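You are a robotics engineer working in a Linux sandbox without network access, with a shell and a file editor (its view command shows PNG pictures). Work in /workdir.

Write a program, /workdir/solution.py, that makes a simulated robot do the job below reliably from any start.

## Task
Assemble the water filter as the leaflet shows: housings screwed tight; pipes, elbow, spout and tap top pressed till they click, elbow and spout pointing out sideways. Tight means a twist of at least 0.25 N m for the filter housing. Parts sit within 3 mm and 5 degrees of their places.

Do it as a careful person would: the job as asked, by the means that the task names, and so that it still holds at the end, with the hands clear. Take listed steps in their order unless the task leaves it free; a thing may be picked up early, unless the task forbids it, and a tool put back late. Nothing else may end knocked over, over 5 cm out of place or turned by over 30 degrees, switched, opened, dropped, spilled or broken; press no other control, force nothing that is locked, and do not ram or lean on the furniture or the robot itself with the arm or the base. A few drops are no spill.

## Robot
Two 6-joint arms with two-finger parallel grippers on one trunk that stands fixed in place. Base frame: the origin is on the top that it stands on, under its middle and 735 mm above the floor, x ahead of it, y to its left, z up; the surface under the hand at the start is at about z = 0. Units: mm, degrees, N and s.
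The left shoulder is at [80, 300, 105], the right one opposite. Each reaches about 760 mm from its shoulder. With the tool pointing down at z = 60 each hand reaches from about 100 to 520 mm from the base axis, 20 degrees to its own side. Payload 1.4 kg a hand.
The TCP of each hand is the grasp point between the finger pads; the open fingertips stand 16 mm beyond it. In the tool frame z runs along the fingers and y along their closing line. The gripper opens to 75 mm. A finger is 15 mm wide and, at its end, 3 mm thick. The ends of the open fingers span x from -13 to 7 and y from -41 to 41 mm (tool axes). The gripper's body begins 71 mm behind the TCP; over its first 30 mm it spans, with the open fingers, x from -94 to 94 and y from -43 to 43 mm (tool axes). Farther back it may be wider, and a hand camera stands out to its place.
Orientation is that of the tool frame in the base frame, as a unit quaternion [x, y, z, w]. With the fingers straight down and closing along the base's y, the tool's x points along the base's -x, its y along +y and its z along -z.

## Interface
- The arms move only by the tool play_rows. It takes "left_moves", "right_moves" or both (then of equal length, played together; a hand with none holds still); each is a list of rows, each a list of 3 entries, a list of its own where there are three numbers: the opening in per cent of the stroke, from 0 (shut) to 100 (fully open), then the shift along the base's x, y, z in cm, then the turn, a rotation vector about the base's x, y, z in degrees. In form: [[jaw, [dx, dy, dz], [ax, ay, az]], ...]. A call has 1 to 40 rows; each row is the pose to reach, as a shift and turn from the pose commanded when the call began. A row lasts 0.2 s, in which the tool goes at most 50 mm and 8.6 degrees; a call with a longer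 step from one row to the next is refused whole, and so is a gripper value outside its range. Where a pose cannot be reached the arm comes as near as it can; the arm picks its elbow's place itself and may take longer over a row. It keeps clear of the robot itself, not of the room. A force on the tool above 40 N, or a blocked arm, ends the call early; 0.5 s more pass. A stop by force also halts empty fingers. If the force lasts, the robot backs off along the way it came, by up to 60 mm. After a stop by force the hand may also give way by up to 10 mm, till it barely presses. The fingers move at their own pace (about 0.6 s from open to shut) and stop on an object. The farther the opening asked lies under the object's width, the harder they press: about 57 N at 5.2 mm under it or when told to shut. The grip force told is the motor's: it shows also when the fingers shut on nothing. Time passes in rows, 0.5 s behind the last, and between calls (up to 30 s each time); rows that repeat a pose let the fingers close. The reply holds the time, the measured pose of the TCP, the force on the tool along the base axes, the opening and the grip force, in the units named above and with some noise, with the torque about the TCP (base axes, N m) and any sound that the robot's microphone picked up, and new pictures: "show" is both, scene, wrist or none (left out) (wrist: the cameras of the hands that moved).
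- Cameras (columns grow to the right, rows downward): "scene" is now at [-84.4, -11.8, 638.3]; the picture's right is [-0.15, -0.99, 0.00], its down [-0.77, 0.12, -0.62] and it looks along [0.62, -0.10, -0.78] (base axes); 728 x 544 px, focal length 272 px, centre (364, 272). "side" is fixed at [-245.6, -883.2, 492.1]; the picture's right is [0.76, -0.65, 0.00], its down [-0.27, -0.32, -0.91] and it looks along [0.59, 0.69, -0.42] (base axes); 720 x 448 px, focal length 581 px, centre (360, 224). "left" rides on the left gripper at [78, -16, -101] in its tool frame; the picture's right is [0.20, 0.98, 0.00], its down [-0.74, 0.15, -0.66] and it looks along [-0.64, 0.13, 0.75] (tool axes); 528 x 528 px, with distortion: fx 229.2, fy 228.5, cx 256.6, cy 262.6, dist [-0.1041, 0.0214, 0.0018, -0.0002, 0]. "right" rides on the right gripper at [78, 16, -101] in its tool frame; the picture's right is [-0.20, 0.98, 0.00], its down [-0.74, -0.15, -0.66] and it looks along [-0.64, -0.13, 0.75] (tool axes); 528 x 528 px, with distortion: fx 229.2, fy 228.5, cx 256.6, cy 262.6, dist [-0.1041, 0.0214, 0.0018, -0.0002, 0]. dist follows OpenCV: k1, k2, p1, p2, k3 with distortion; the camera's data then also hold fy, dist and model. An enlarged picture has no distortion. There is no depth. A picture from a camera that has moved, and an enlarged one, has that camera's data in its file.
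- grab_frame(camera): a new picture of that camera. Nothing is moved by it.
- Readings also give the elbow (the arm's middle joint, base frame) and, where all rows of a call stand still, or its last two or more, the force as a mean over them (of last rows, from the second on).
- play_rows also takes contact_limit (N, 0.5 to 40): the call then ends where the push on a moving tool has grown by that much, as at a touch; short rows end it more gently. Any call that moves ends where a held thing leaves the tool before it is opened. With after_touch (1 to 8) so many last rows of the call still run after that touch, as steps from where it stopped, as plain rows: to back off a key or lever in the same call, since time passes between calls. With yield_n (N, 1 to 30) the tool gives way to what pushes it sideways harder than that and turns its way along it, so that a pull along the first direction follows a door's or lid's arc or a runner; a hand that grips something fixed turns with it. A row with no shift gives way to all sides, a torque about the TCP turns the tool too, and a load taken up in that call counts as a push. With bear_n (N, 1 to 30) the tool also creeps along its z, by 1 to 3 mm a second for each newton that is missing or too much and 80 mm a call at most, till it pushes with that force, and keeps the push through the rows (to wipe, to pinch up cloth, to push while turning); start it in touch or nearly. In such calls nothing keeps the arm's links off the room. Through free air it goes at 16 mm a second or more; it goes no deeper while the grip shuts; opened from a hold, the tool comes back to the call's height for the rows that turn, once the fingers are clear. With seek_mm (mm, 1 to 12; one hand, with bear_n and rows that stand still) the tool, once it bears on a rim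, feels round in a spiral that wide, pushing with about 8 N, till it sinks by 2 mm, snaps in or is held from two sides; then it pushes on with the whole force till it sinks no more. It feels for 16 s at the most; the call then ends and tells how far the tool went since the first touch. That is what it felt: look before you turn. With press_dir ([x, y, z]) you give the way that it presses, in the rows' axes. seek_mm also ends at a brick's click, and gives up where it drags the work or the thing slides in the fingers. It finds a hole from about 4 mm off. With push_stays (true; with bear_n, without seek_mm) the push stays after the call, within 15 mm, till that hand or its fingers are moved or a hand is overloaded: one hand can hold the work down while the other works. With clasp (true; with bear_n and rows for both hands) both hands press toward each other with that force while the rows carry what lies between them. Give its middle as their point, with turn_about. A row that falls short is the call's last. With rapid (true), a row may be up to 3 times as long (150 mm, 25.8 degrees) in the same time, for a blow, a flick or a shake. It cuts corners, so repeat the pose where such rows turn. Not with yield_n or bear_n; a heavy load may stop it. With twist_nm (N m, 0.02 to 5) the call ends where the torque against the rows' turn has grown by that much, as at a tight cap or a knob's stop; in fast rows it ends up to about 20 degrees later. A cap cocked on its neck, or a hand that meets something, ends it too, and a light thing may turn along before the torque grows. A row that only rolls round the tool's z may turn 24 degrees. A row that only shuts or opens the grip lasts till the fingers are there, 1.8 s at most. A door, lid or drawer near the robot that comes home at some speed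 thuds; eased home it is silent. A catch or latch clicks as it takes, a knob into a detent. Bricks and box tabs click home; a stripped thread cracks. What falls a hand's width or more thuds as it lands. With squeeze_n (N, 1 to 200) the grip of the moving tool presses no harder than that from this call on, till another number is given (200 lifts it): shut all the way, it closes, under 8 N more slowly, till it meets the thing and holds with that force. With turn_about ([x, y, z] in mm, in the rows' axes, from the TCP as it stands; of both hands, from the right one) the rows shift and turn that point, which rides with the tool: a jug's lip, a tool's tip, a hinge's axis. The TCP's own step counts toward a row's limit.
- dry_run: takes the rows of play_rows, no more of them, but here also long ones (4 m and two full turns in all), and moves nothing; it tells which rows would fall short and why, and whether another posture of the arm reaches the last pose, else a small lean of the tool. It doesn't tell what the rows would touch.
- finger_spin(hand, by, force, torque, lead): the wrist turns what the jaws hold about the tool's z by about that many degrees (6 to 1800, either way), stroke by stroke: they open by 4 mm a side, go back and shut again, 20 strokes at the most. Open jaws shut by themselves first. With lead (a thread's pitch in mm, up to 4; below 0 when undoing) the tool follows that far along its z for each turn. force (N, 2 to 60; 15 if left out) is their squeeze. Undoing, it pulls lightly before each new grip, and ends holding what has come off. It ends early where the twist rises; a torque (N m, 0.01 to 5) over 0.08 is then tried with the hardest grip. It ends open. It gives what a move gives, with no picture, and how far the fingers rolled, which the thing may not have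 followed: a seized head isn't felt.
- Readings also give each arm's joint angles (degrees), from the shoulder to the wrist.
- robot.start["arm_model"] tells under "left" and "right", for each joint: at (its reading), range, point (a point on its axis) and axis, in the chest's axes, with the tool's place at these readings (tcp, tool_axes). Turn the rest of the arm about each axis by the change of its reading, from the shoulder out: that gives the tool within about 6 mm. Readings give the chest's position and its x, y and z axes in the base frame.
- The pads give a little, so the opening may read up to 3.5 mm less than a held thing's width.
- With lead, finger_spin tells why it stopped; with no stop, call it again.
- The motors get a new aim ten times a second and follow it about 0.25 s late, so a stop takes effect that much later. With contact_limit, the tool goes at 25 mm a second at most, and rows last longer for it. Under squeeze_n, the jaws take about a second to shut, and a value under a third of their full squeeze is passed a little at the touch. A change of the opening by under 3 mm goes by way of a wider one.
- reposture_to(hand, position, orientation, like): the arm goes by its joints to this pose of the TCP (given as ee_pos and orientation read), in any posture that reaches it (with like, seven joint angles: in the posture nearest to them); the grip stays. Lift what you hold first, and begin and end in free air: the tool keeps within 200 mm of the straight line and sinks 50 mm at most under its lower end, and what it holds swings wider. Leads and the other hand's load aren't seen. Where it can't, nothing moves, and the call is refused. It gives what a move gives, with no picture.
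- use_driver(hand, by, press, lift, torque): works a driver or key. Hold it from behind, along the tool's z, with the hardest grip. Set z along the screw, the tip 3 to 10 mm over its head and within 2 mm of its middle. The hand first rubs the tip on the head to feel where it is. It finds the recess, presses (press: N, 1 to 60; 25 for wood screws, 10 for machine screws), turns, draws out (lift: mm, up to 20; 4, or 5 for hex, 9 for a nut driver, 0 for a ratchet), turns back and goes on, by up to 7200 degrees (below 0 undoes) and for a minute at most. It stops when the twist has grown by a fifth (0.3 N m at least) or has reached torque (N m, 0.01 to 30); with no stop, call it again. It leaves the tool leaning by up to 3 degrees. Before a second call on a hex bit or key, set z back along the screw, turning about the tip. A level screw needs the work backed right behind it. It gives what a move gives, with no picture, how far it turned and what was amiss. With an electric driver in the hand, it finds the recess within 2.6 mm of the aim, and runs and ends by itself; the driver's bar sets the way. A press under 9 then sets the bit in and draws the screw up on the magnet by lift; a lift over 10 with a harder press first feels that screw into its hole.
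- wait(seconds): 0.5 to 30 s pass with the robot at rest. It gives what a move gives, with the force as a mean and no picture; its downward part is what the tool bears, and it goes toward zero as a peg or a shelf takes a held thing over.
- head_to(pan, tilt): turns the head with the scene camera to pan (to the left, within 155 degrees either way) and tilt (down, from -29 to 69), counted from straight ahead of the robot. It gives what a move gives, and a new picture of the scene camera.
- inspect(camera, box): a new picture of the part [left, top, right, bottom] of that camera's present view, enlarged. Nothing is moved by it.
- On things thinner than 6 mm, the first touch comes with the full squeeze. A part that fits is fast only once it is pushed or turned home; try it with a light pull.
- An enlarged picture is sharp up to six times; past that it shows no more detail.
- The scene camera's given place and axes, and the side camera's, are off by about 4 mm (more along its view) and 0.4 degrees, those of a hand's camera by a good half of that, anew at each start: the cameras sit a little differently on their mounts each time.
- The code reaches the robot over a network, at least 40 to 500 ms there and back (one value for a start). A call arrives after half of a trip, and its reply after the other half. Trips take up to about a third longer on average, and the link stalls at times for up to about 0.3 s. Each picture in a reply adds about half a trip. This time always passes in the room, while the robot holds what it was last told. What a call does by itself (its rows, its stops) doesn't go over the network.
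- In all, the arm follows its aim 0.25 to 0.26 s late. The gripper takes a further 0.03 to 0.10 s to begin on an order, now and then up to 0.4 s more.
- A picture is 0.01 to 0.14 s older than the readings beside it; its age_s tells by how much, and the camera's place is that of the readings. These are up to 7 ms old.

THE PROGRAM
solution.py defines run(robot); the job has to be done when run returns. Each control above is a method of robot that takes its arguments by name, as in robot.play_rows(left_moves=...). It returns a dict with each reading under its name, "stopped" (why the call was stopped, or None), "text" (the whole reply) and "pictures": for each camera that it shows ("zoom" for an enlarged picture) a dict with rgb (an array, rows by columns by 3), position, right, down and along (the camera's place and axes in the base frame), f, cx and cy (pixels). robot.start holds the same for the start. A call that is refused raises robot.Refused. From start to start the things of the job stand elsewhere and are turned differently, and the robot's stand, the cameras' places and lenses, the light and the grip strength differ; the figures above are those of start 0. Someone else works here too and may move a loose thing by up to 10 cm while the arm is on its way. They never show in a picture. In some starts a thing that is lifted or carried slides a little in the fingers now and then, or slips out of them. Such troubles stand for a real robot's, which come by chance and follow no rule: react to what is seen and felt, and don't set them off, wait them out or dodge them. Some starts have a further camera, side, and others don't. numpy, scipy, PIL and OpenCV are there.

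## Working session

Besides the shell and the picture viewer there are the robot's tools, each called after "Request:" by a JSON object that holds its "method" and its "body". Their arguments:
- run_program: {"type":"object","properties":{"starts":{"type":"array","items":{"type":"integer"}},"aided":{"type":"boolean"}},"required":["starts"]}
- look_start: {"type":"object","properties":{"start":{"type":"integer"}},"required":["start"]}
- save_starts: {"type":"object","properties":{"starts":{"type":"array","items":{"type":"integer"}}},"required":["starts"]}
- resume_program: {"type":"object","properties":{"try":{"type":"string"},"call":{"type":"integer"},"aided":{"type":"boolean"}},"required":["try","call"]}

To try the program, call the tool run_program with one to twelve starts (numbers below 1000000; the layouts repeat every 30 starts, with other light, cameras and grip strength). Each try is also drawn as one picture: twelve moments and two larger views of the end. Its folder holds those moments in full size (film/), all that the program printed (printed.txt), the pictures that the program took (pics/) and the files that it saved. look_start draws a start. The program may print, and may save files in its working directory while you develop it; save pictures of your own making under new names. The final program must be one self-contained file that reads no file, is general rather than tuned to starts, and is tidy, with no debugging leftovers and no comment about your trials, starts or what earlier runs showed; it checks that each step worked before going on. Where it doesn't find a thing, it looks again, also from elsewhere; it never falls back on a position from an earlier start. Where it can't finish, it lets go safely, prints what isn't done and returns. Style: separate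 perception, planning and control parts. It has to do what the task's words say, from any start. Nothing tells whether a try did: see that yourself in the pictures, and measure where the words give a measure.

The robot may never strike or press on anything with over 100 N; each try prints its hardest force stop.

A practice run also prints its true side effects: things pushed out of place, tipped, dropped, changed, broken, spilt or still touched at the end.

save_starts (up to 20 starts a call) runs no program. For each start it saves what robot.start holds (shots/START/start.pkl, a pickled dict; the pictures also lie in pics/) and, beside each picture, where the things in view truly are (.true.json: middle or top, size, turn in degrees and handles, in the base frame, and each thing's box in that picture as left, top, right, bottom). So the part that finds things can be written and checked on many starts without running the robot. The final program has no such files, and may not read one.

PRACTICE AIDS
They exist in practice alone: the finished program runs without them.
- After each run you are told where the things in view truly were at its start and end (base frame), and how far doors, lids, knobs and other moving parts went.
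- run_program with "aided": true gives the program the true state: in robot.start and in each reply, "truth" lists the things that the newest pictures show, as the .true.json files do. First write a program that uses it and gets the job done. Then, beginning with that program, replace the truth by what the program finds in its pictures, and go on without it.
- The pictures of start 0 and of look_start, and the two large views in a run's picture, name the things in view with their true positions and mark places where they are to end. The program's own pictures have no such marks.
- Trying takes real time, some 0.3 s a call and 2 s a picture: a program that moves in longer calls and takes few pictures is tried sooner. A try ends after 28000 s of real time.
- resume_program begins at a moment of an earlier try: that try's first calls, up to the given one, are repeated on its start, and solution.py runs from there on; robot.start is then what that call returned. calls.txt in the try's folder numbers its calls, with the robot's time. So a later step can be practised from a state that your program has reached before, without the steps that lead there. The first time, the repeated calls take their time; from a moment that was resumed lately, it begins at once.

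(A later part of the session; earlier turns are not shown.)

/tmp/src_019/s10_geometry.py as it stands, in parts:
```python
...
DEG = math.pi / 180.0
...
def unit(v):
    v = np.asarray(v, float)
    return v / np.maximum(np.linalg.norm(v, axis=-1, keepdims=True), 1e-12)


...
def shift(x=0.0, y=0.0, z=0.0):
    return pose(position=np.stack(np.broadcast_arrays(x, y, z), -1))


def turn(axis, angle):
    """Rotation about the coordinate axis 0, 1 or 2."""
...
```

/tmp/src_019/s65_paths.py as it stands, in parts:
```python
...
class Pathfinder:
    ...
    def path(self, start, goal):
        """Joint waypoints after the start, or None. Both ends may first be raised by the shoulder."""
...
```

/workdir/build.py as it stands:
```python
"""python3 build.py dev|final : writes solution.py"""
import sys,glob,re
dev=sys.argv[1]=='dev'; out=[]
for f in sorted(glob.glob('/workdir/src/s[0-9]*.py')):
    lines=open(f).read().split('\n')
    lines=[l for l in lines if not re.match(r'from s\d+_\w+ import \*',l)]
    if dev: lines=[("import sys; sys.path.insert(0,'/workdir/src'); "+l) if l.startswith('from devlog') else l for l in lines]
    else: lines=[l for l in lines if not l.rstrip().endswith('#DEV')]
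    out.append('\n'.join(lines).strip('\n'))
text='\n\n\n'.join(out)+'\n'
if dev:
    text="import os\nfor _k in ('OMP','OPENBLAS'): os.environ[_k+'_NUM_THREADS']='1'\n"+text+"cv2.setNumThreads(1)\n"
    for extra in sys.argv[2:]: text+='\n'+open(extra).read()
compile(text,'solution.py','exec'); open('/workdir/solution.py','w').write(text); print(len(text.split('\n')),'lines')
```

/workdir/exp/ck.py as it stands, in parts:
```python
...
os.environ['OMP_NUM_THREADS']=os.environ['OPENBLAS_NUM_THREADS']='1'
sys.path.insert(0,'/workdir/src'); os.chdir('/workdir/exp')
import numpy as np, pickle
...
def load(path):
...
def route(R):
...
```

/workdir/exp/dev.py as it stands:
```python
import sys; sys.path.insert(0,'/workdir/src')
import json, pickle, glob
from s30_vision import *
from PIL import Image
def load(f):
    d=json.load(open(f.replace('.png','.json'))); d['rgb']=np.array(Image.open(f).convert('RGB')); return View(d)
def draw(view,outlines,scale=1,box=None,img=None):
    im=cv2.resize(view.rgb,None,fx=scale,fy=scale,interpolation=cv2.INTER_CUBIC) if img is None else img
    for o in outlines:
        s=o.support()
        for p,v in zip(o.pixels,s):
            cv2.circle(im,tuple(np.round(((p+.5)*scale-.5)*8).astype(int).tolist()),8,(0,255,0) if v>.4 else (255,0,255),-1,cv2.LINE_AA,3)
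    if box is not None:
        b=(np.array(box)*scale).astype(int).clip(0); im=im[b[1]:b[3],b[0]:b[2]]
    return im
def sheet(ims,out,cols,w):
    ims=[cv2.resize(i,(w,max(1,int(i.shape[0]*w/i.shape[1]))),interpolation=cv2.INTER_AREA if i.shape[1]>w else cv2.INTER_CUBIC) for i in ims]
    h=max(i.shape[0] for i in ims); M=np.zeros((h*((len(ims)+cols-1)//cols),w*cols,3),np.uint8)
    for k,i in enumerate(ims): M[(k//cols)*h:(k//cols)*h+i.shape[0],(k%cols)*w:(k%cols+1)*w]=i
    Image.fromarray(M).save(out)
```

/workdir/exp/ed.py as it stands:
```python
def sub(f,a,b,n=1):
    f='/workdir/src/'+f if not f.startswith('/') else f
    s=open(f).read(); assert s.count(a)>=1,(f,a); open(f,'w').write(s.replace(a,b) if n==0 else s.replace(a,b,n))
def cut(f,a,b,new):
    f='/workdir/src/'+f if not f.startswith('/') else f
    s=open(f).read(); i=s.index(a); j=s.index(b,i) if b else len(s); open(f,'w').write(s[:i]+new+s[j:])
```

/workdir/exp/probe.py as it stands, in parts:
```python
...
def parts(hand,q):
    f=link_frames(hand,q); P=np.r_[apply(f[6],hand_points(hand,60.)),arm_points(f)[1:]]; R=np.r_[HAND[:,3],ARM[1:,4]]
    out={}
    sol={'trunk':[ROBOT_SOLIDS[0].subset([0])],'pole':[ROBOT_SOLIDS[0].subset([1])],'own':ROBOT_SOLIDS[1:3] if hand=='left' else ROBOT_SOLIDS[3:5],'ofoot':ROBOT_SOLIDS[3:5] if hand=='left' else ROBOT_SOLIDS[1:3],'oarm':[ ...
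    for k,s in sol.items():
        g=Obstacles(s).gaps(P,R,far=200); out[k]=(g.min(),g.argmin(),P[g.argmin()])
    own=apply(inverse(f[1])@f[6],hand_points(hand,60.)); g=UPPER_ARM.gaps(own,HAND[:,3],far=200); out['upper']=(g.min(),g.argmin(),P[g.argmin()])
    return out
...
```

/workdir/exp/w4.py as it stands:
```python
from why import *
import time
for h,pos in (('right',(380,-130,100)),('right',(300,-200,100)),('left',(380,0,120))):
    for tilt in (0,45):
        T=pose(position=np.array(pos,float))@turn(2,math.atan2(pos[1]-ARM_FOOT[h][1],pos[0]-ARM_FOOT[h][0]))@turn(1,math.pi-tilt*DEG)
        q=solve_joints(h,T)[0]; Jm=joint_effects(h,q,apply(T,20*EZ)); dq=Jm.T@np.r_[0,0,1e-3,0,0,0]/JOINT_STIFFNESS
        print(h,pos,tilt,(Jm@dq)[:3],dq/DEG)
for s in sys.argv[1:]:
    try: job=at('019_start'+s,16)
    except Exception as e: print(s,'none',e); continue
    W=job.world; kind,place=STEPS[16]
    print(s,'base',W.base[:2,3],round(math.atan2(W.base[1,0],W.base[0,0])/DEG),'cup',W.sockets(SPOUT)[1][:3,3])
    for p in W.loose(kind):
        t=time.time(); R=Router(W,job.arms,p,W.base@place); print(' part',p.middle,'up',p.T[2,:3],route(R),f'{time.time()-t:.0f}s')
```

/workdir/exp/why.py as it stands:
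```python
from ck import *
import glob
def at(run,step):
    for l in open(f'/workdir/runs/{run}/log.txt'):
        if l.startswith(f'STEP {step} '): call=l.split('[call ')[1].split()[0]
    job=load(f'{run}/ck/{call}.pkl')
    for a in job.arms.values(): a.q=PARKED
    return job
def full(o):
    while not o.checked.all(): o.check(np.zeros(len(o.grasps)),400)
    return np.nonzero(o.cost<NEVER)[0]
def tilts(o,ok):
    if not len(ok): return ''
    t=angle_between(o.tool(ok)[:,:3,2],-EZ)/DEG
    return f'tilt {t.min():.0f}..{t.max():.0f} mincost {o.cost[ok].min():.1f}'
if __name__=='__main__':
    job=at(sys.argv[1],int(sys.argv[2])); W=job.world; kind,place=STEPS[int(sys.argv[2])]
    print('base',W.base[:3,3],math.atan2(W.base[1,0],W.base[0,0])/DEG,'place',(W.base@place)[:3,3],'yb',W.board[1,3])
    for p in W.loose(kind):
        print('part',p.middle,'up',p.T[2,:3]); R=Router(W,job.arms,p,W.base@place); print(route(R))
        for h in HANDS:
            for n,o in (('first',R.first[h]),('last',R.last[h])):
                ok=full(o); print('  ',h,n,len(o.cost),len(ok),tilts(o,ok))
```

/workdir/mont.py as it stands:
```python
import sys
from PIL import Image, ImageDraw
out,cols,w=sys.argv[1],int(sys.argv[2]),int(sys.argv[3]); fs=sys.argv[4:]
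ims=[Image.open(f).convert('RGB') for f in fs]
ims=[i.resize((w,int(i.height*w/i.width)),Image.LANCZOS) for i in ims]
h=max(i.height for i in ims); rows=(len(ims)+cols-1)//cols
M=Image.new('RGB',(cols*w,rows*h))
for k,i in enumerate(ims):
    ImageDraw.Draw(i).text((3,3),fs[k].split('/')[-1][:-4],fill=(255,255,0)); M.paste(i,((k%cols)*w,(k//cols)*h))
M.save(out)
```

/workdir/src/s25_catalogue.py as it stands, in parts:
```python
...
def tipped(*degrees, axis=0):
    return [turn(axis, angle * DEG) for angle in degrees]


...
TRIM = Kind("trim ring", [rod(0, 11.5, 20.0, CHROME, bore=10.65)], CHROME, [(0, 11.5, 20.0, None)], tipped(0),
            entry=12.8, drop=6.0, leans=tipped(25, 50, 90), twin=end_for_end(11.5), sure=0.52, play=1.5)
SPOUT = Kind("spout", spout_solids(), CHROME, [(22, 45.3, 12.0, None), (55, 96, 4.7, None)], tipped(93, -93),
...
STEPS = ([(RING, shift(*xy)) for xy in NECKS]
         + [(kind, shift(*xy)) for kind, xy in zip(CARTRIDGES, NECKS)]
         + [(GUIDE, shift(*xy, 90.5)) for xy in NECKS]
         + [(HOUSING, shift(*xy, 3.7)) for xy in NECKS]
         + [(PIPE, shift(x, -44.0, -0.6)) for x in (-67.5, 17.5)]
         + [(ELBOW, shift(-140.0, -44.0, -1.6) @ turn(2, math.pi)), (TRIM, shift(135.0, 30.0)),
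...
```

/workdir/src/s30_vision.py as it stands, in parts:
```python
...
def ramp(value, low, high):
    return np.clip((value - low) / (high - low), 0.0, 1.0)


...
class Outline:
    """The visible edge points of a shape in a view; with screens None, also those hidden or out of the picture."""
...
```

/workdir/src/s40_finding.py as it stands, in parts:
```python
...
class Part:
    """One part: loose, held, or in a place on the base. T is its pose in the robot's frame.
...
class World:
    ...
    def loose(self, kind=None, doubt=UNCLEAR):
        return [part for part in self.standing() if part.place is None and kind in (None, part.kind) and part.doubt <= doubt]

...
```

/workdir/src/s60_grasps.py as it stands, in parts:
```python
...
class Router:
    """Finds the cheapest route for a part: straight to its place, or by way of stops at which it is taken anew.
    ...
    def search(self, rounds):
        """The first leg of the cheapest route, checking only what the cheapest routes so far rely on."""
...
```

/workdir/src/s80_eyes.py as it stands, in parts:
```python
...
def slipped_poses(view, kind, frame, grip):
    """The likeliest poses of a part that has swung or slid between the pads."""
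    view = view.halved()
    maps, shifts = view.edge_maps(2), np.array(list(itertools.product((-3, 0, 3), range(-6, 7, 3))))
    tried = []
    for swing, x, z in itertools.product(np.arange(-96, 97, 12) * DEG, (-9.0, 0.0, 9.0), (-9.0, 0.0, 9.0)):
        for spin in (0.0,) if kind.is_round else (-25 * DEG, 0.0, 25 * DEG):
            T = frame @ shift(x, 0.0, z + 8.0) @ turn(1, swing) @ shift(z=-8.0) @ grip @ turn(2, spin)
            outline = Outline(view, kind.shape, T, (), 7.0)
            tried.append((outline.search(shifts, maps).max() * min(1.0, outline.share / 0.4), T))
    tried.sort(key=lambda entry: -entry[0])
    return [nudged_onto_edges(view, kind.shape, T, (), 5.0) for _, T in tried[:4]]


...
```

```bash
cd /workdir && awk '/^STEP 15 /,/^STEP 16 /' runs/019_start17/log.txt | grep -v -E "glide|look |sight|aligned|tiles" | cut -c1-190 | sed 's/ cpu.*//' | head -40; cat exp/top.py | head -30
```

```text
STEP 15 trim ring [call 893 t 1753
   not there False #308
   examined trim ring (0.80 0.00 0.74) moved [1.15 -10.9 -0.22] 3.13
 TROUBLE there is no way to bring the trim ring to its place [call 900 t 1770
survey (tap[436,-262,22]0.68 spou[299,-252,21]0.45 trim[703,-155,35]0.60 top[192,-3,16]0.65 trim[701,383,40]0.45) missing ()
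   not there False #319
   examined trim ring (0.69 0.00 0.75) moved [1.62 -1.85 7.62] 5.64
survey (tap[436,-262,22]0.68 spou[299,-252,21]0.45 trim[703,-155,35]0.60 top[192,-3,16]0.65 trim[703,381,48]0.45 trim[232,-50,32]0.36) missing ()
   not there False #329
   hidden #330
   examined trim ring (0.00 0.89) moved [62.8 4.95 1.17] 8.55
  search [500.0 -121.4 26.4] missing (trim ring) #332 [call 939 t 1832
   not there False #333
   not there False #334
   examined trim ring (0.00 0.00) moved [0.00 0.00 0.00] 0.00
  search [147.0 -716.4 12.0] missing (trim ring) #335 [call 946 t 1853
   not there False #336
   examined trim ring (0.00 1.04) moved [1.30 -10.6 3.89] 38.01
  leg right 12.43 stop tilt 52 > 34 w 40.00 at [202.4 -817.2 20.7] [call 950 t 1862
   examined trim ring (1.02) moved [15.6 -8.88 -1.93] 88.81
  leg right 6.54 final tilt 47 > 46 w 40.00 at [218.0 -826.1 18.8] [call 952 t 1874
   not there False #339
   not there False #340
   examined trim ring (0.00 0.00) moved [0.00 0.00 0.00] 0.00
 TROUBLE the trim ring is not where it was [call 956 t 1882
survey (tap[436,-262,22]0.68 spou[299,-252,21]0.45 trim[703,-155,35]0.60 top[192,-3,16]0.65 trim[703,381,48]0.45 trim[295,-45,33]0.36 trim[340,-49,32]0.41) missing ()
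   examined trim ring (0.81 0.70 0.74) moved [-6.99 -0.56 14.2] 3.48
  leg left 20.55 stop tilt 63 > 41 w 40.00 at [702.9 381.3 47.7] [call 977 t 1921
   not there False #352
   examined trim ring (0.00 0.72 0.79) moved [3.57 10.2 7.16] 16.72
   gripped 0.00 of 40.00
 TROUBLE the fingers did not close on the part [call 990 t 1953
survey (tap[436,-262,22]0.68 spou[299,-252,21]0.45 trim[703,-155,35]0.60 top[192,-3,16]0.65 trim[706,392,55]0.45 trim[295,-45,33]0.36 trim[333,-49,47]0.41 trim[391,-47,32]0.46) missing ()
   not there False #363
   not there False #364
   examined trim ring (0.00 0.00) moved [0.00 0.00 0.00] 0.00
  leg left 21.30 stop tilt 66 > 34 w 40.00 at [706.5 391.5 54.9] [call 1009 t 1988
   not there False #365
   not there False #367
   examined trim ring (0.00 0.77 0.00) moved [-1.16 -1.28 16.9] 2.79
from dev import *
ims=[]
for s in range(20):
    v=load(f'shots/{s}/pics/000_scene.png'); k=5.
    y,x=np.meshgrid(np.arange(1000,-1000,-k),np.arange(900,-250,-k)); im=sample(v.rgb,v.project(np.stack([x,y,x*0],-1)))
    im=(255*(im/255.)**.7).astype(np.uint8)
    for g in range(-800,801,400): im[::4,int((1000-g)/k)]=(255,255,0)
    for g in (0,600): im[int((900-g)/k),::4]=(255,255,0)
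    cv2.putText(im,str(s),(3,15),0,.5,(255,0,0)); ims.append(im)
sheet(ims,'v/a.png',4,400)
```

```bash
cd /workdir && ls runs/019_start17 runs/019_start17/film | tr '\n' ' '; grep -m1 "^survey" runs/019_start17/log.txt | cut -c1-700; awk '/^STEP 6 /,/^STEP 8 /' runs/019_start17/log.txt | grep -E "leg|gripped|LOST|survey|examined" | cut -c1-420 | sed 's/ cpu.*//'; python3 mont.py v/m.png 3 500 shots/17/pics/000_scene.png runs/019_start17/dbg/116.jpg runs/019_start17/dbg/126.jpg
```

```text
runs/019_start17: calls.txt ck dbg film film.png log.txt pics printed.txt solution.py  runs/019_start17/film: 00_0s.png 01_100s.png 02_175s.png 03_375s.png 04_647s.png 05_818s.png 06_1010s.png 07_1383s.png 08_1742s.png 09_2008s.png 10_2138s.png 11_2350s.png survey (hous[395,175,74]0.55 hous[537,62,73]0.52 oran[184,62,50]0.85 seal[270,-423,22]0.90 seal[270,-508,22]0.88 seal[270,-594,22]0.85 elbo[376,-462,18]0.81 link[418,-684,17]0.71 link[180,-256,17]0.65 tap[436,-262,22]0.68 whit[198,245,50]0.85 blac[409,69,62]0.91 spou[299,-252,21]0.45 top[509,133,23]0.80 top[169,145,11]0.73 top[379,264,12]0.61 hous[540,212,73]0.48 trim[174,-52,20]0.42) missing ()
  leg left 6.43 final tilt 19 > 38 w 32.00 at [379.4 263.9 12.0] [call 174 t 368
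   examined top guide (0.98) moved [3.20 3.79 0.39] 82.76
  leg left 9.27 final tilt 26 > 46 w 32.00 at [382.6 267.7 12.3] [call 176 t 371
   examined top guide (1.09) moved [-0.21 1.19 0.27] 1.46
   gripped 28.70 of 32.00
  LOST top guide 0.00
survey (hous[395,175,74]0.55 hous[537,62,73]0.52 elbo[376,-462,18]0.81 link[418,-684,17]0.71 link[180,-256,17]0.65 tap[436,-262,22]0.68 spou[299,-252,21]0.45 top[509,133,23]0.80 top[169,145,11]0.73 hous[540,212,73]0.48 trim[702,-144,35]0.60 top[613,410,11]0.65) missing ()
  leg left 8.86 final tilt 38 > 38 w 32.00 at [508.8 132.9 23.4] [call 195 t 392
   examined top guide (1.34) moved [-0.59 0.97 0.87] 0.24
   gripped 30.50 of 32.00
  leg left 23.92 stop tilt 30 > 49 w 32.00 at [169.4 144.8 11.5] [call 215 t 432
   examined top guide (1.48) moved [0.39 0.96 0.58] 0.30
   gripped 30.40 of 32.00
  leg left 15.54 stop tilt 8 > 45 w 32.00 at [431.9 25.7 27.9] [call 229 t 473
   examined top guide (1.44) moved [-10.4 -5.27 -0.22] 7.89
   gripped 30.40 of 32.00
  leg left 5.08 final tilt 12 > 30 w 32.00 at [193.3 25.0 12.0] [call 244 t 510
   examined top guide (0.96) moved [-3.91 3.94 0.10] 0.87
   gripped 30.50 of 32.00
```

View /workdir/v/m.png

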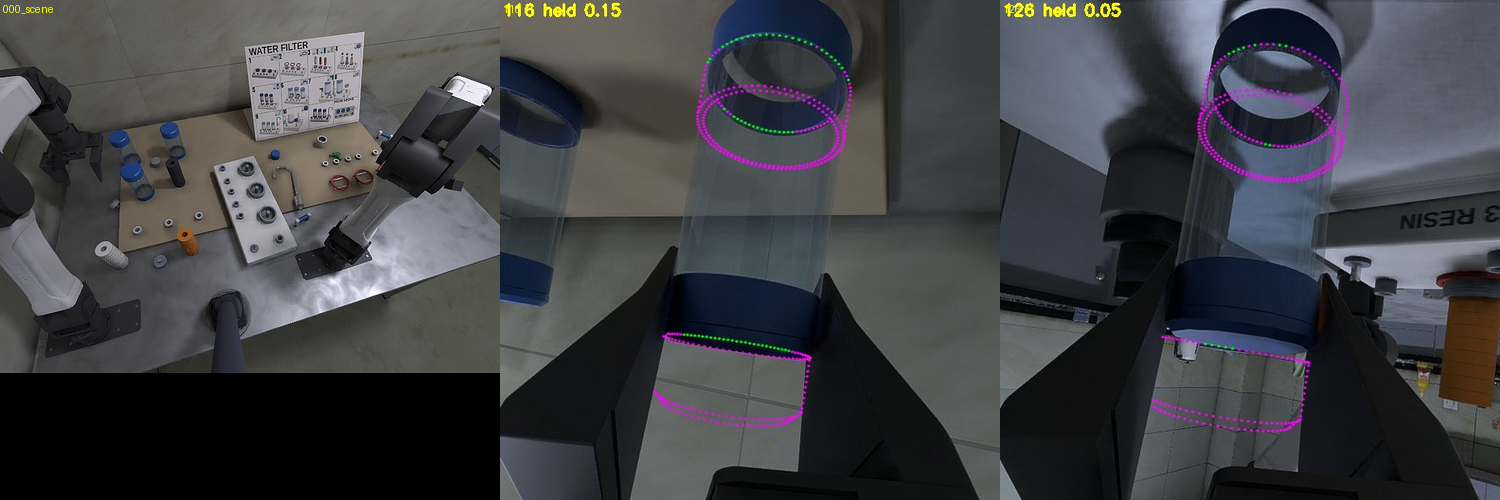

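```bash
cd /workdir && python3 - <<'EOF'
import json,glob,numpy as np
P={}
for s in range(20):
    for f in glob.glob(f'shots/{s}/pics/*.true.json'):
        d=json.load(open(f)); d=d['things'] if isinstance(d,dict) else d
        for e in d:
            if 'centre' in e: P[s,e['name'],tuple(e['centre'])]=e
tr=[(k[0],k[2],e.get('tilt')) for k,e in P.items() if 'trim' in k[1]]
print(sorted(tr))
A=np.array([k[2] for k in P if 'base' not in k[1] and 'leaflet' not in k[1] and 'board' not in k[1]]); print(sorted({k[1] for k in P}))
print(A.min(0),A.max(0),np.sort(A[:,0])[-8:]); d=np.minimum(np.hypot(A[:,0]-80,A[:,1]-300),np.hypot(A[:,0]-80,A[:,1]+300)); print(np.sort(d)[:8].round(),np.sort(d)[-8:].round())
EOF
awk '/^STEP 15 /,/^STEP 16 /' runs/019_start17/log.txt | grep -E "sight .*#33[5-8]|sight .*#30[7-9]" | cut -c1-120; python3 mont.py v/m.png 4 400 runs/019_start17/dbg/307.jpg runs/019_start17/dbg/337.jpg runs/019_start17/dbg/338.jpg runs/019_start17/film/09_2008s.png
```

```text
[(0, (311.0, -578.0, 6.0), 0), (1, (481.0, 28.0, 18.0), 0), (2, (464.0, -305.0, 18.0), 0), (3, (387.0, -416.0, 18.0), 0), (4, (371.0, -554.0, 16.0), 32), (5, (380.0, -284.0, 6.0), 0), (6, (395.0, -383.0, 18.0), 0), (7, (150.0, -362.0, 6.0), 0), (8, (163.0, -174.0, 6.0), 0), (9, (232.0, -461.0, 13.0), 22), (10, (373.0, -265.0, 18.0), 0), (11, (458.0, 7.0, 18.0), 0), (12, (490.0, -594.0, 6.0), 0), (13, (213.0, -119.0, 15.0), 29), (14, (498.0, -603.0, 6.0), 0), (15, (168.0, -269.0, 6.0), 0), (16, (181.0, -225.0, 6.0), 0), (17, (142.0, -397.0, 6.0), 0), (18, (450.0, -279.0, 18.0), 0), (19, (445.0, -383.0, 18.0), 0)]
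['black carbon cartridge', 'blue link pipe', 'chrome trim ring', 'filter base', 'filter housing', 'green inlet elbow', 'grey top guide', 'orange resin cartridge', 'red seal ring', 'white sediment cartridge']
[ 129. -683.    6.] [551. 674.  72.] [541. 541. 542. 542. 544. 545. 545. 551.]
[ 79.  83.  93.  94.  96. 102. 102. 104.] [505. 510. 511. 514. 516. 517. 529. 542.]
   sight 0.35 chi 1 [2.40 2.40 -2.30] [0.08 -0.28 -0.07] #307
   sight 0.35 chi 0 [0.04 0.04 0.11] [0.02 0.01 -0.02] #309
   sight 0.30 chi 0 [0.37 -0.47 0.53] [1.60 0.28 1.23] #337
   sight 0.55 chi 0 [0.41 3.99 0.04] [0.00 0.20 -0.62] #338
```

View /workdir/v/m.png

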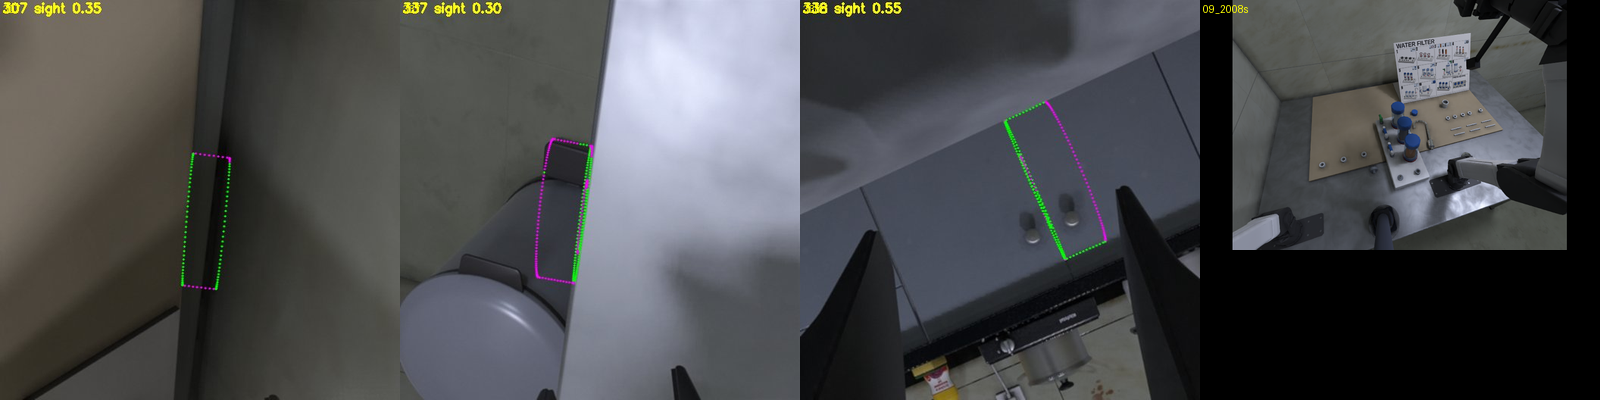

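```bash
cd /workdir && sed -n '/^def search_shape/,$p' src/s40_finding.py | sed -n '1,215p'
```

```text
def search_shape(kind):
    return SPOUT_STEM if kind is SPOUT else kind.shape


def search_maps(view, kind, known):
    """The view's edges as far as they could be those of the part."""
    maps = view.edge_maps(2)
    if kind.colour in VIVID:
        width = 2 * round((9.0 if kind is PIPE else 1.0) / view.table_scale()) + 5
        likeness = np.where(known, 0.0, view.tint(kind.colour)).astype(np.float32)
        maps = (maps * (0.2 + 0.8 * cv2.dilate(likeness, np.ones((width, width), np.uint8)))).astype(np.uint8)
    return np.where(known, np.uint8(70), maps)


def standing_at(view, world, attitude, pixel):
    """The pose of a part that has its middle at a pixel and stands on the base, the board or the table."""
    _, T, height = attitude
    high = view.on_plane(pixel, height + world.base[2, 3])[0]
    if world.over_base(high):
        return lifted(T, high)
    return lifted(T, view.on_plane(pixel, height + world.floor(view.on_plane(pixel, height + BOARD_TOP)[0]))[0])


def likely_spots(view, kind, world, known, region, count):
    """Where the part's outline fits the view's edges best: scores and points. known and region are masks."""
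    shape, maps = search_shape(kind), search_maps(view, kind, known)
    width, span = (max(3, round(min(shape.reach, most) / view.table_scale())) for most in (32.0, 52.0))
    density = lambda mask, half=width: cv2.blur((mask & ~known).astype(np.float32), (2 * half + 1,) * 2)
    if kind.colour in VIVID:
        region = region & (density(view.tint(kind.colour) > 0.5, span) > 0.03)
    else:
        region = region & (density(maps.max(0) > 110) > 0.1) & (density(view.tint(kind.colour) > 0.5) > 0.2)
    stride = 2 if shape.reach < 40 else 3
    pixels = np.argwhere(region[::stride, ::stride])[:, ::-1] * stride
    cells = (pixels // 122) @ (1, 100)
    scores, choices, ways = np.zeros(len(pixels)), np.zeros(len(pixels), int), attitudes(kind)
    for name in np.unique(cells):
        members = np.nonzero(cells == name)[0]
        centre = pixels[members].mean(0).round()
        for k, way in enumerate(ways):
            outline = Outline(view, shape, standing_at(view, world, way, centre), None, max(3.5, shape.reach / 10))
            found = outline.search(pixels[members] - centre, maps)
            choices[members[found > scores[members]]] = k
            scores[members] = np.maximum(scores[members], found)
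    spots = []
    while len(spots) < count and len(scores) and scores.max() > 0.3:
        k = scores.argmax()
        spots.append((scores[k], apply(standing_at(view, world, ways[choices[k]], pixels[k]), shape.middle)))
        scores[norm(pixels - pixels[k]) < 0.5 * width + 2] = 0.0
    return spots


def come_to_rest(kind, T, eye, ground):
    """The part moved along the line of sight to the lowest place where it is clear of the ground."""
    skin = apply(T, kind.shape.skin)
    skin = skin[np.argsort(skin[:, 2])[:300]] if kind is not SPOUT else skin[::3]
    ray = eye - skin.mean(0)
    ray = ray / max(ray[2], 0.2 * norm(ray))
    rises = -skin[:, 2].min() / ray[2] + np.arange(0.0, 62.0, 2.0)
    for lot in (rises[:12], rises[12:]):
        gaps = ground.gaps(skin + lot[:, None, None] * ray, far=2.0).min(1)
        if gaps.max() > -1.2:
            k = np.argmax(gaps > -1.2)
            return lifted(T, ray * (lot[k] - gaps[k]))
    return lifted(T, ray * (rises[0] + BOARD_TOP))


def best_views(views, point, reach, count):
    """The views that have a point farthest inside them."""
    room = [min(view.project(point).min(), (view.size - view.project(point)).min()) * view.pixel_size(point)
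            - 200.0 * view.hidden(point[None])[0] for view in views]
    return [views[k] for k in np.argsort(room)[::-1][:count] if room[k] > -0.5 * reach - 200.0]


class Resting:
    """Fits a kind of part, as it rests among the things of the world, to a view. A fit is its pose, the share of
    its outline seen, and the evidence. without: known parts that may be this very part."""

    def __init__(self, view, kind, world, without=()):
        self.view, self.kind = view, kind
        self.ground, self.screens = world.obstacles(without), world.screens(without)
        self.familiar = view.covered(world.familiar(without), int(np.clip(2.0 / view.table_scale(), 2, 8)))

    def novelty(self, outline):
        """The share of the edges under an outline that no known thing accounts for."""
        found = outline.support() * outline.lengths()
        x, y = np.round(outline.pixels).astype(int).T
        return found[~self.familiar[y, x]].sum() / (found.sum() + 1e-6)

    def shows_colour(self, T):
        """Whether the part's own colour, if it has a vivid one, shows where it is thought to lie."""
        region = self.view.covered([self.kind.body.moved(T)], 4) & ~self.familiar
        return self.kind.colour in VIVID and (self.view.tint(self.kind.colour)[region] > 0.5).sum() > 0.08 * region.sum() + 30

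    def fit(self, T, tilt, widths=((3.0, 2.0), (1.5, 1.0)), shape=None):
        """The fit from a rough pose, which may be tilted by about so many degrees."""
        view, kind, shape = self.view, self.kind, shape or self.kind.shape
        centred = pose(position=shape.middle)
        outlines_at = lambda M: [Outline(view, shape, M @ inverse(centred), self.screens)]
        expected = T
        for stage in widths:
            M = come_to_rest(kind, T, view.eye, self.ground) @ centred
            firmness = information((8.0, 8.0, 1.5), 1.0, frame_along(view.eye - M[:3, 3]))
            firmness[3:, 3:] = information(1.0, (tilt, tilt, 15.0))[3:, 3:]
            T = fit_pose(M, outlines_at, pose(expected[:3, :3], M[:3, 3]), firmness, stage)[0] @ inverse(centred)
        outline, = outlines_at(T @ centred)
        share, evidence = quality([outline])
        sunk = self.ground.gaps(apply(T, kind.hull)).min()
        trust = (np.interp(outline.share, (0.0, 0.3, 0.55), (0.0, 0.75, 1.0)) * ramp(sunk, -8.0, -4.0)
                 * np.interp(self.novelty(outline), (0.25, 0.6), (0.6, 1.0)))
        return T, share * trust, min(evidence, evidence * trust)

    def levelled(self, fit):
        """A fit in which the part lies flat, unless the one given is clearly better."""
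        flat = self.kind.levelled(fit[0])
        if self.kind.apart(flat, fit[0])[1] > 22 * DEG:
            return fit
        T, share, evidence = self.fit(flat, 0.3)
        return (T, max(share, fit[1]), max(evidence, fit[2])) if share > 0.9 * fit[1] else fit

    def socketed(self, socket, turns=np.arange(0, 360, 12)):
        """The fit of a part that stands in a socket, with a little play, and is turned by about one of some angles."""
        view, shape, maps = self.view, self.kind.shape, self.view.edge_maps(3)
        outlines_at = lambda T: [Outline(view, shape, T, self.screens)]
        shifts = np.array(list(itertools.product(range(-6, 7, 2), repeat=2)))
        starts = sorted(socket @ turn(2, turns * DEG), key=lambda T: -outlines_at(T)[0].search(shifts, maps).max())
        poses = [fit_pose(T, outlines_at, T, information(1.0, (2.0, 2.0, 20.0)), (6.0, 4.0, 2.5, 1.5, 1.0))[0] for T in starts[:4]]
        return max(((T, *quality(outlines_at(T))) for T in poses), key=lambda fit: fit[2])

    def with_hook(self, T):
        """With the spout's stem found, tries its hook all the way round."""
        maps, tried = self.view.edge_maps(3), []
        shifts = np.array(list(itertools.product(range(-6, 7, 2), repeat=2)))
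        for roll in np.arange(0, 360, 12) * DEG:
            rolled = T @ turn(2, roll)
            for pitch in {0.0, math.asin(np.clip(-rolled[2, 0] * 0.42 - rolled[2, 2], 0.0, 1.0))}:
                C = nudged(rolled, np.r_[0, 0, 0, pitch * unit(np.cross(rolled[:3, 2], EZ))])
                tried.append((Outline(self.view, SPOUT.shape, C, self.screens).search(shifts, maps).max(), C))
        tried.sort(key=lambda entry: -entry[0])
        return max((self.fit(C, 8.0, ((6.0, 3.0), (2.0, 1.2))) for _, C in tried[:4]), key=lambda fit: fit[2])


def coarsened(view, scale):
    """The view halved until a pixel on the table is about so many millimetres wide."""
    while view.table_scale() < scale:
        view = view.halved()
    return view


class Finder:
    """Looks for parts in a set of views, and on top of the base only if told to."""

    def __init__(self, views, world, on_base=False):
        self.views, self.world, self.on_base = views, world, bool(on_base)
        self.small = [coarsened(view, 0.9) for view in views]

    def spots(self, kind, count, known, near):
        found = []
        for view in self.small:
            grid = np.stack(np.meshgrid(*(np.arange(0, n, 4) for n in view.size)), -1)
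            region = self.world.on_table(view.on_plane(grid, 25.0))
            if near is not None:
                region &= norm(np.cross(view.rays(grid), near[0] - view.eye)) < near[1]
            region = np.kron(region.reshape(grid.shape[:2]), np.ones((4, 4), bool))[:view.size[1], :view.size[0]]
            if region.any():
                found += likely_spots(view, kind, self.world, view.covered(known + view.screens, 1), region, count)
        chosen = []
        for _, point in sorted(found, key=lambda spot: -spot[0]):
            if all(norm(np.cross(unit(point - self.views[0].eye), point - c)) > 9.0 for c in chosen):
                chosen.append(point)
        return chosen[:count]

    def identify(self, resting, point, known):
        """The best fit of a part round a point."""
        view, kind, shape = resting.view, resting.kind, search_shape(resting.kind)
        maps = view.made(("search", kind.name), lambda: search_maps(view, kind, view.covered(known, 0)))
        span = np.arange(-5, 6) * max(1, round(1.3 / view.pixel_size(point)))
        shifts, centre, best = np.array(list(itertools.product(span, span))), view.project(point), {}
        for way in attitudes(kind):
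            outline = Outline(view, shape, standing_at(view, self.world, way, centre), None, max(4.0, shape.reach / 7))
            found = outline.search(shifts, maps)
            best.setdefault(way[0], []).append((found.max(), centre + shifts[found.argmax()], way))
        ranked = [sorted(group, key=lambda entry: -entry[0]) for group in best.values()]
        tried = sorted((entry for group in ranked for entry in group[:2]), key=lambda entry: -entry[0])
        fits = []
        for score, pixel, way in tried[:4] + [entry for entry in tried[4:] if entry[2][0] == 0][:1]:
            if score >= 0.7 * tried[0][0]:
                T, stable = standing_at(view, self.world, way, pixel), way[0] < len(kind.rests)
                T, share, evidence = resting.fit(T, 4.0 if stable else 12.0, shape=shape)
                fits.append((T, share, evidence - (0.0 if stable else 4.0 + 0.08 * abs(evidence))))
        fit = max(fits, key=lambda fit: fit[2])
        if kind is SPOUT and fit[1] > 0.22:
            fit = resting.with_hook(fit[0])
        return resting.levelled(fit) if fit[1] > 0.25 else fit

    def candidates(self, kind, count, near=None, without=()):
        """Fits of a part, best first. near: (point, radius) narrows the search."""
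        world = self.world
        known = world.fittings + world.base_solids()[self.on_base:] + [part.screen() for part in world.standing(without)]
        rims = [BOARD_RIM.moved(world.board), BASE_RIM.moved(world.base)] * (kind.colour not in VIVID)
        resting = functools.lru_cache(maxsize=None)(lambda view: Resting(view, kind, world, without))
        fits = [self.identify(resting(view), point, known) for point in self.spots(kind, count, known + rims, near)
                for view in best_views(self.views, point, search_shape(kind).reach, 1)]
        fits += [resting(view).socketed(socket) for socket in world.sockets(kind)
                 if near is None or norm(apply(socket, kind.shape.middle) - near[0]) < near[1] + kind.shape.reach
                 for view in best_views(self.views, apply(socket, kind.shape.middle), 0.0, 1)]
        for view in self.views:
            view.release("search")
        return sorted((fit for fit in fits if fit[1] > FAINT * kind.sure), key=lambda fit: -fit[2])

    def add(self, kind, wanted, doubt, near):
        """Enters up to so many further parts of a kind into the world. Clear ones oust those in doubt."""
        world = self.world
        weaker = [part for part in world.loose() if part.doubt > doubt == CLEAR]
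        for T, share, _ in self.candidates(kind, 3 + 3 * wanted, near, weaker):
```

```bash
cd /workdir && cat > /tmp/e4.py <<'EOF'
import sys; sys.path.insert(0,'/workdir/exp')
from ed import *
sub('s25_catalogue.py',"leans=tipped(25, 50, 90)","leans=tipped(25, 50)")
sub('s40_finding.py','''(0.25, 0.6), (0.6, 1.0)))
''','''(0.25, 0.6), (0.6, 1.0)))
        if kind is TRIM:
            # Seen edge-on it is a colourless rectangle, which any straight lines pass for.
            trust *= ramp(abs(T[:3, 2] @ unit(view.eye - T[:3, 3])), 0.15, 0.4)
''')
cut('s80_eyes.py',"    tried = []\n    for swing, x, z","    tried.sort(",'''    swings = itertools.product(range(-96, 97, 12), (-9, 0, 9), (-9, 0, 9), (0,) if kind.is_round else (-25, 0, 25))
    slides = itertools.product([0], range(-30, 31, 6), range(-18, 37, 6), [0])
    tried = []
    for swing, x, z, spin in sorted({*swings, *slides}):
        T = frame @ shift(x, 0.0, z + 8.0) @ turn(1, swing * DEG) @ shift(z=-8.0) @ grip @ turn(2, spin * DEG)
        outline = Outline(view, kind.shape, T, (), 7.0)
        tried.append((outline.search(shifts, maps).max() * min(1.0, outline.share / 0.4), T))
''')
EOF
python3 /tmp/e4.py; sed -n '/^def slipped_poses/,/^class/p' src/s80_eyes.py | tail -8; for s in 12 16 17 18 19; do grep -B3 -E "TROUBLE.*(fell short|no free way)" runs/019_start$s/log.txt | cut -c1-230 | sed 's/ cpu.*//' | sed "s/^/$s /"; done | grep -v "^.. --" | head -50
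```

```text
        T = frame @ shift(x, 0.0, z + 8.0) @ turn(1, swing * DEG) @ shift(z=-8.0) @ grip @ turn(2, spin * DEG)
        outline = Outline(view, kind.shape, T, (), 7.0)
        tried.append((outline.search(shifts, maps).max() * min(1.0, outline.share / 0.4), T))
    tried.sort(key=lambda entry: -entry[0])
    return [nudged_onto_edges(view, kind.shape, T, (), 5.0) for _, T in tried[:4]]


class Eyes:
12    sight 0.68 chi 1 [0.01 -0.06 0.35] [-0.48 -0.49 -0.00] #429
12    examined tap top (1.32) moved [-1.60 -1.17 1.12] 0.47
12    TEXT 1204 (right hand out of reach, approached as far as the arm can: row 7 (row 7: the arm would meet the robot's body; short by 5.0 mm and 0.0 degrees))
12  TROUBLE the right arm fell short of a pose [call 1205 t 2399
16    glide [-0.78 -0.04 2.97] dq [0.02 -0.94 0.17 -0.39 0.31 0.40]
16   leg left 0.85 final tilt 45 > 45 w 54.80 at [143.9 80.5 59.5] [call 422 t 855
16    TEXT 423 (left hand out of reach, approached as far as the arm can: row 30 (row 30: the arm would meet the robot's body; short by 3.0 mm and 5.0 degrees))
16  TROUBLE the left arm fell short of a pose [call 424 t 864
16    head cost 1.99
16    hand costs [0.76 0.77 0.80 0.81]
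16    TEXT 859 (left hand out of reach, approached as far as the arm can: row 21 (row 21: the arm would meet the other arm; short by 17.0 mm and 3.0 degrees))
16  TROUBLE the left arm fell short of a pose [call 860 t 1727
17    twist 0.60 [0.47 -0.46 0.10] [0.03 0.05 -0.42] [0.05 0.15 0.61] 54.70
17   wound 1089.02 True axis [-3.53 1.70 -0.04] [call 742 t 1436
17    TEXT 746 (right hand out of reach, approached as far as the arm can: row 24 (row 24: the arm would meet the robot's body; short by 2.0 mm and 3.0 degrees))
17  TROUBLE the right arm fell short of a pose [call 747 t 1448
17    gripped 11.40 of 12.00
17    held 0.51 [-0.31 -0.94 -0.25] [-0.21 2.38 2.19] #264
17   onward 2.02 final [239.4 -85.2 45.2] [-0.02 -0.00 1.00]
17  TROUBLE there is no free way for the right arm [call 785 t 1516
17   push 3.00 [-0.17 -1.85 -2.79] read [0.90 1.70 0.50] 11.40
17 STEP 14 elbow [call 813 t 1554
17   leg right 24.70 stop tilt 4 > 4 w 38.00 at [375.8 -462.4 18.4] [call 813 t 1554
17  TROUBLE there is no free way for the right arm [call 813 t 1554
18 STEP 14 elbow [call 637 t 1485
18   leg right 16.20 stop tilt 45 > 45 w 34.00 at [197.2 -107.8 12.2] [call 637 t 1485
18    TEXT 638 (right hand out of reach, approached as far as the arm can: row 17 (row 17: the arm would meet the robot's body; short by 7.0 mm and 2.0 degrees))
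18  TROUBLE the right arm fell short of a pose [call 639 t 1495
18 survey (elbo[197,-108,12]0.69 tap[363,-499,11]0.73 spou[226,0,17]0.56 trim[453,-280,18]0.63) missing ()
18   leg right 21.20 stop tilt 45 > 45 w 34.00 at [197.2 -107.8 12.2] [call 652 t 1502
18    TEXT 653 (right hand out of reach, approached as far as the arm can: row 24 (row 24: the arm would meet the robot's body; short by 13.0 mm and 1.0 degrees))
18  TROUBLE the right arm fell short of a pose [call 654 t 1519
19    sight 0.64 chi 1 [0.24 2.59 1.17] [0.27 0.04 0.13] #130
19 STEP 12 link pipe [call 531 t 1329
19   leg right 3.33 final tilt 20 > 21 w 12.00 at [170.0 -336.0 17.6] [call 531 t 1329
19  TROUBLE there is no free way for the right arm [call 531 t 1329
```

```bash
cd /workdir/exp && cat > w5.py <<'EOF'
from why import *
import time
for s,xy in (('17',(142,-397)),('17',(150,-362)),('17',(168,-269)),('11',(142,-397)),('11',(129,-330)),('11',(150,-230))):
    job=at('019_start'+s,15); W=job.world; kind,place=STEPS[15]
    for p in W.loose(kind): W.parts.remove(p)
    p=Part(TRIM,shift(*xy,0.)); W.parts.append(p)
    for sl in (0.,2.,4.):
        r=route(Router(W,job.arms,p,W.base@place,slack=sl))
        if 'NONE' not in r: break
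    print(s,xy,sl,r)
EOF
python3 w5.py; python3 w4.py 1 10 12 14 17 19 | tail -n +7 | grep -E "^[0-9]|part" ; python3 plan6.py 16 0 30
```

```text
17 (142, -397) 0.0 1.7
  right w40 gc1.6 z[ 0.  0. -1.]: tilt0 c0.0 at[ 142. -397.    0.] up[0. 0. 1.] > tilt1 c0.1 at[ 122. -160.   43.] up[-0. -0.  1.]S
17 (150, -362) 0.0 2.1
  right w40 gc2.0 z[0.3 0.  1. ]: tilt15 c0.0 at[ 150. -362.   12.] up[ 0. -0. -1.] > tilt16 c0.1 at[ 122. -160.   55.] up[ 0. -0. -1.]S
17 (168, -269) 0.0 1.7
  right w40 gc1.6 z[ 0.  0. -1.]: tilt0 c0.0 at[ 168. -269.    0.] up[0. 0. 1.] > tilt1 c0.1 at[ 122. -160.   43.] up[-0. -0.  1.]S
11 (142, -397) 0.0 1.7
  right w40 gc1.6 z[ 0.  0. -1.]: tilt0 c0.0 at[ 142. -397.    0.] up[0. 0. 1.] > tilt0 c0.1 at[ 384. -134.   47.] up[-0. -0.  1.]S
11 (129, -330) 4.0 NONE take=False
11 (150, -230) 0.0 2.2
  right w40 gc2.0 z[0.4 0.  0.9]: tilt23 c0.0 at[ 150. -230.   12.] up[-0. -0. -1.] > tilt23 c0.1 at[ 384. -134.   58.] up[ 0. -0. -1.]S
1 base [356.7  98.7] -90 cup [ 451.5 -141.1   12. ]
 part [430.9 413.9  21.8] up [ 0.   1.  -0.1] 29.9
10 base [356.4 101.7] -91 cup [ 450.6 -139.    12.1]
 part [509.6 127.4  21.3] up [-0.   1.  -0.1] 35.6
12 base [360.3 -90.6] -90 cup [ 454.6 -330.3   12. ]
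 part [ 389.2 -389.5   21.6] up [-0.2  1.   0. ] 33.1
14 base [ 349.1 -102.7] -90 cup [ 444.6 -343.5   12. ]
 part [ 157.2 -396.8    9.7] up [-0. -1. -0.] 14.3
17 base [ 256.8 -127.2] -179 cup [ 445.2 -438.    12. ]
 part [ 299.3 -252.    20.9] up [-0.   1.  -0.1] 40.5
19 base [346.1 -45. ] -90 cup [ 441.8 -285.4   12.7]
 part [ 484.4 -186.2   20.7] up [ 0.   1.  -0.1] 36.4
16 spout bad 0 of 30 legs [ 0  7 18  5] slack 0 17s
```

```bash
cd /workdir && sed 's/^ORDER=.*/ORDER=[15,16,5]/' exp/t2.py > exp/t6.py && python3 build.py dev exp/t6.py && python3 exp/lint.py | tail -3
```

```text
3527 lines
never used ['deadline', 'restore', 'run']
unknown attrs ['CDLL', 'LOCK_EX', 'LOCK_NB', 'Refused', 'STEP', 'environ', 'equations', 'flock', 'format_exc', 'grab_frame', 'head_to', 'inspect', 'mallopt', 'play_rows', 'reposture_to', 'truth', 'vertices']
long lines 34
```

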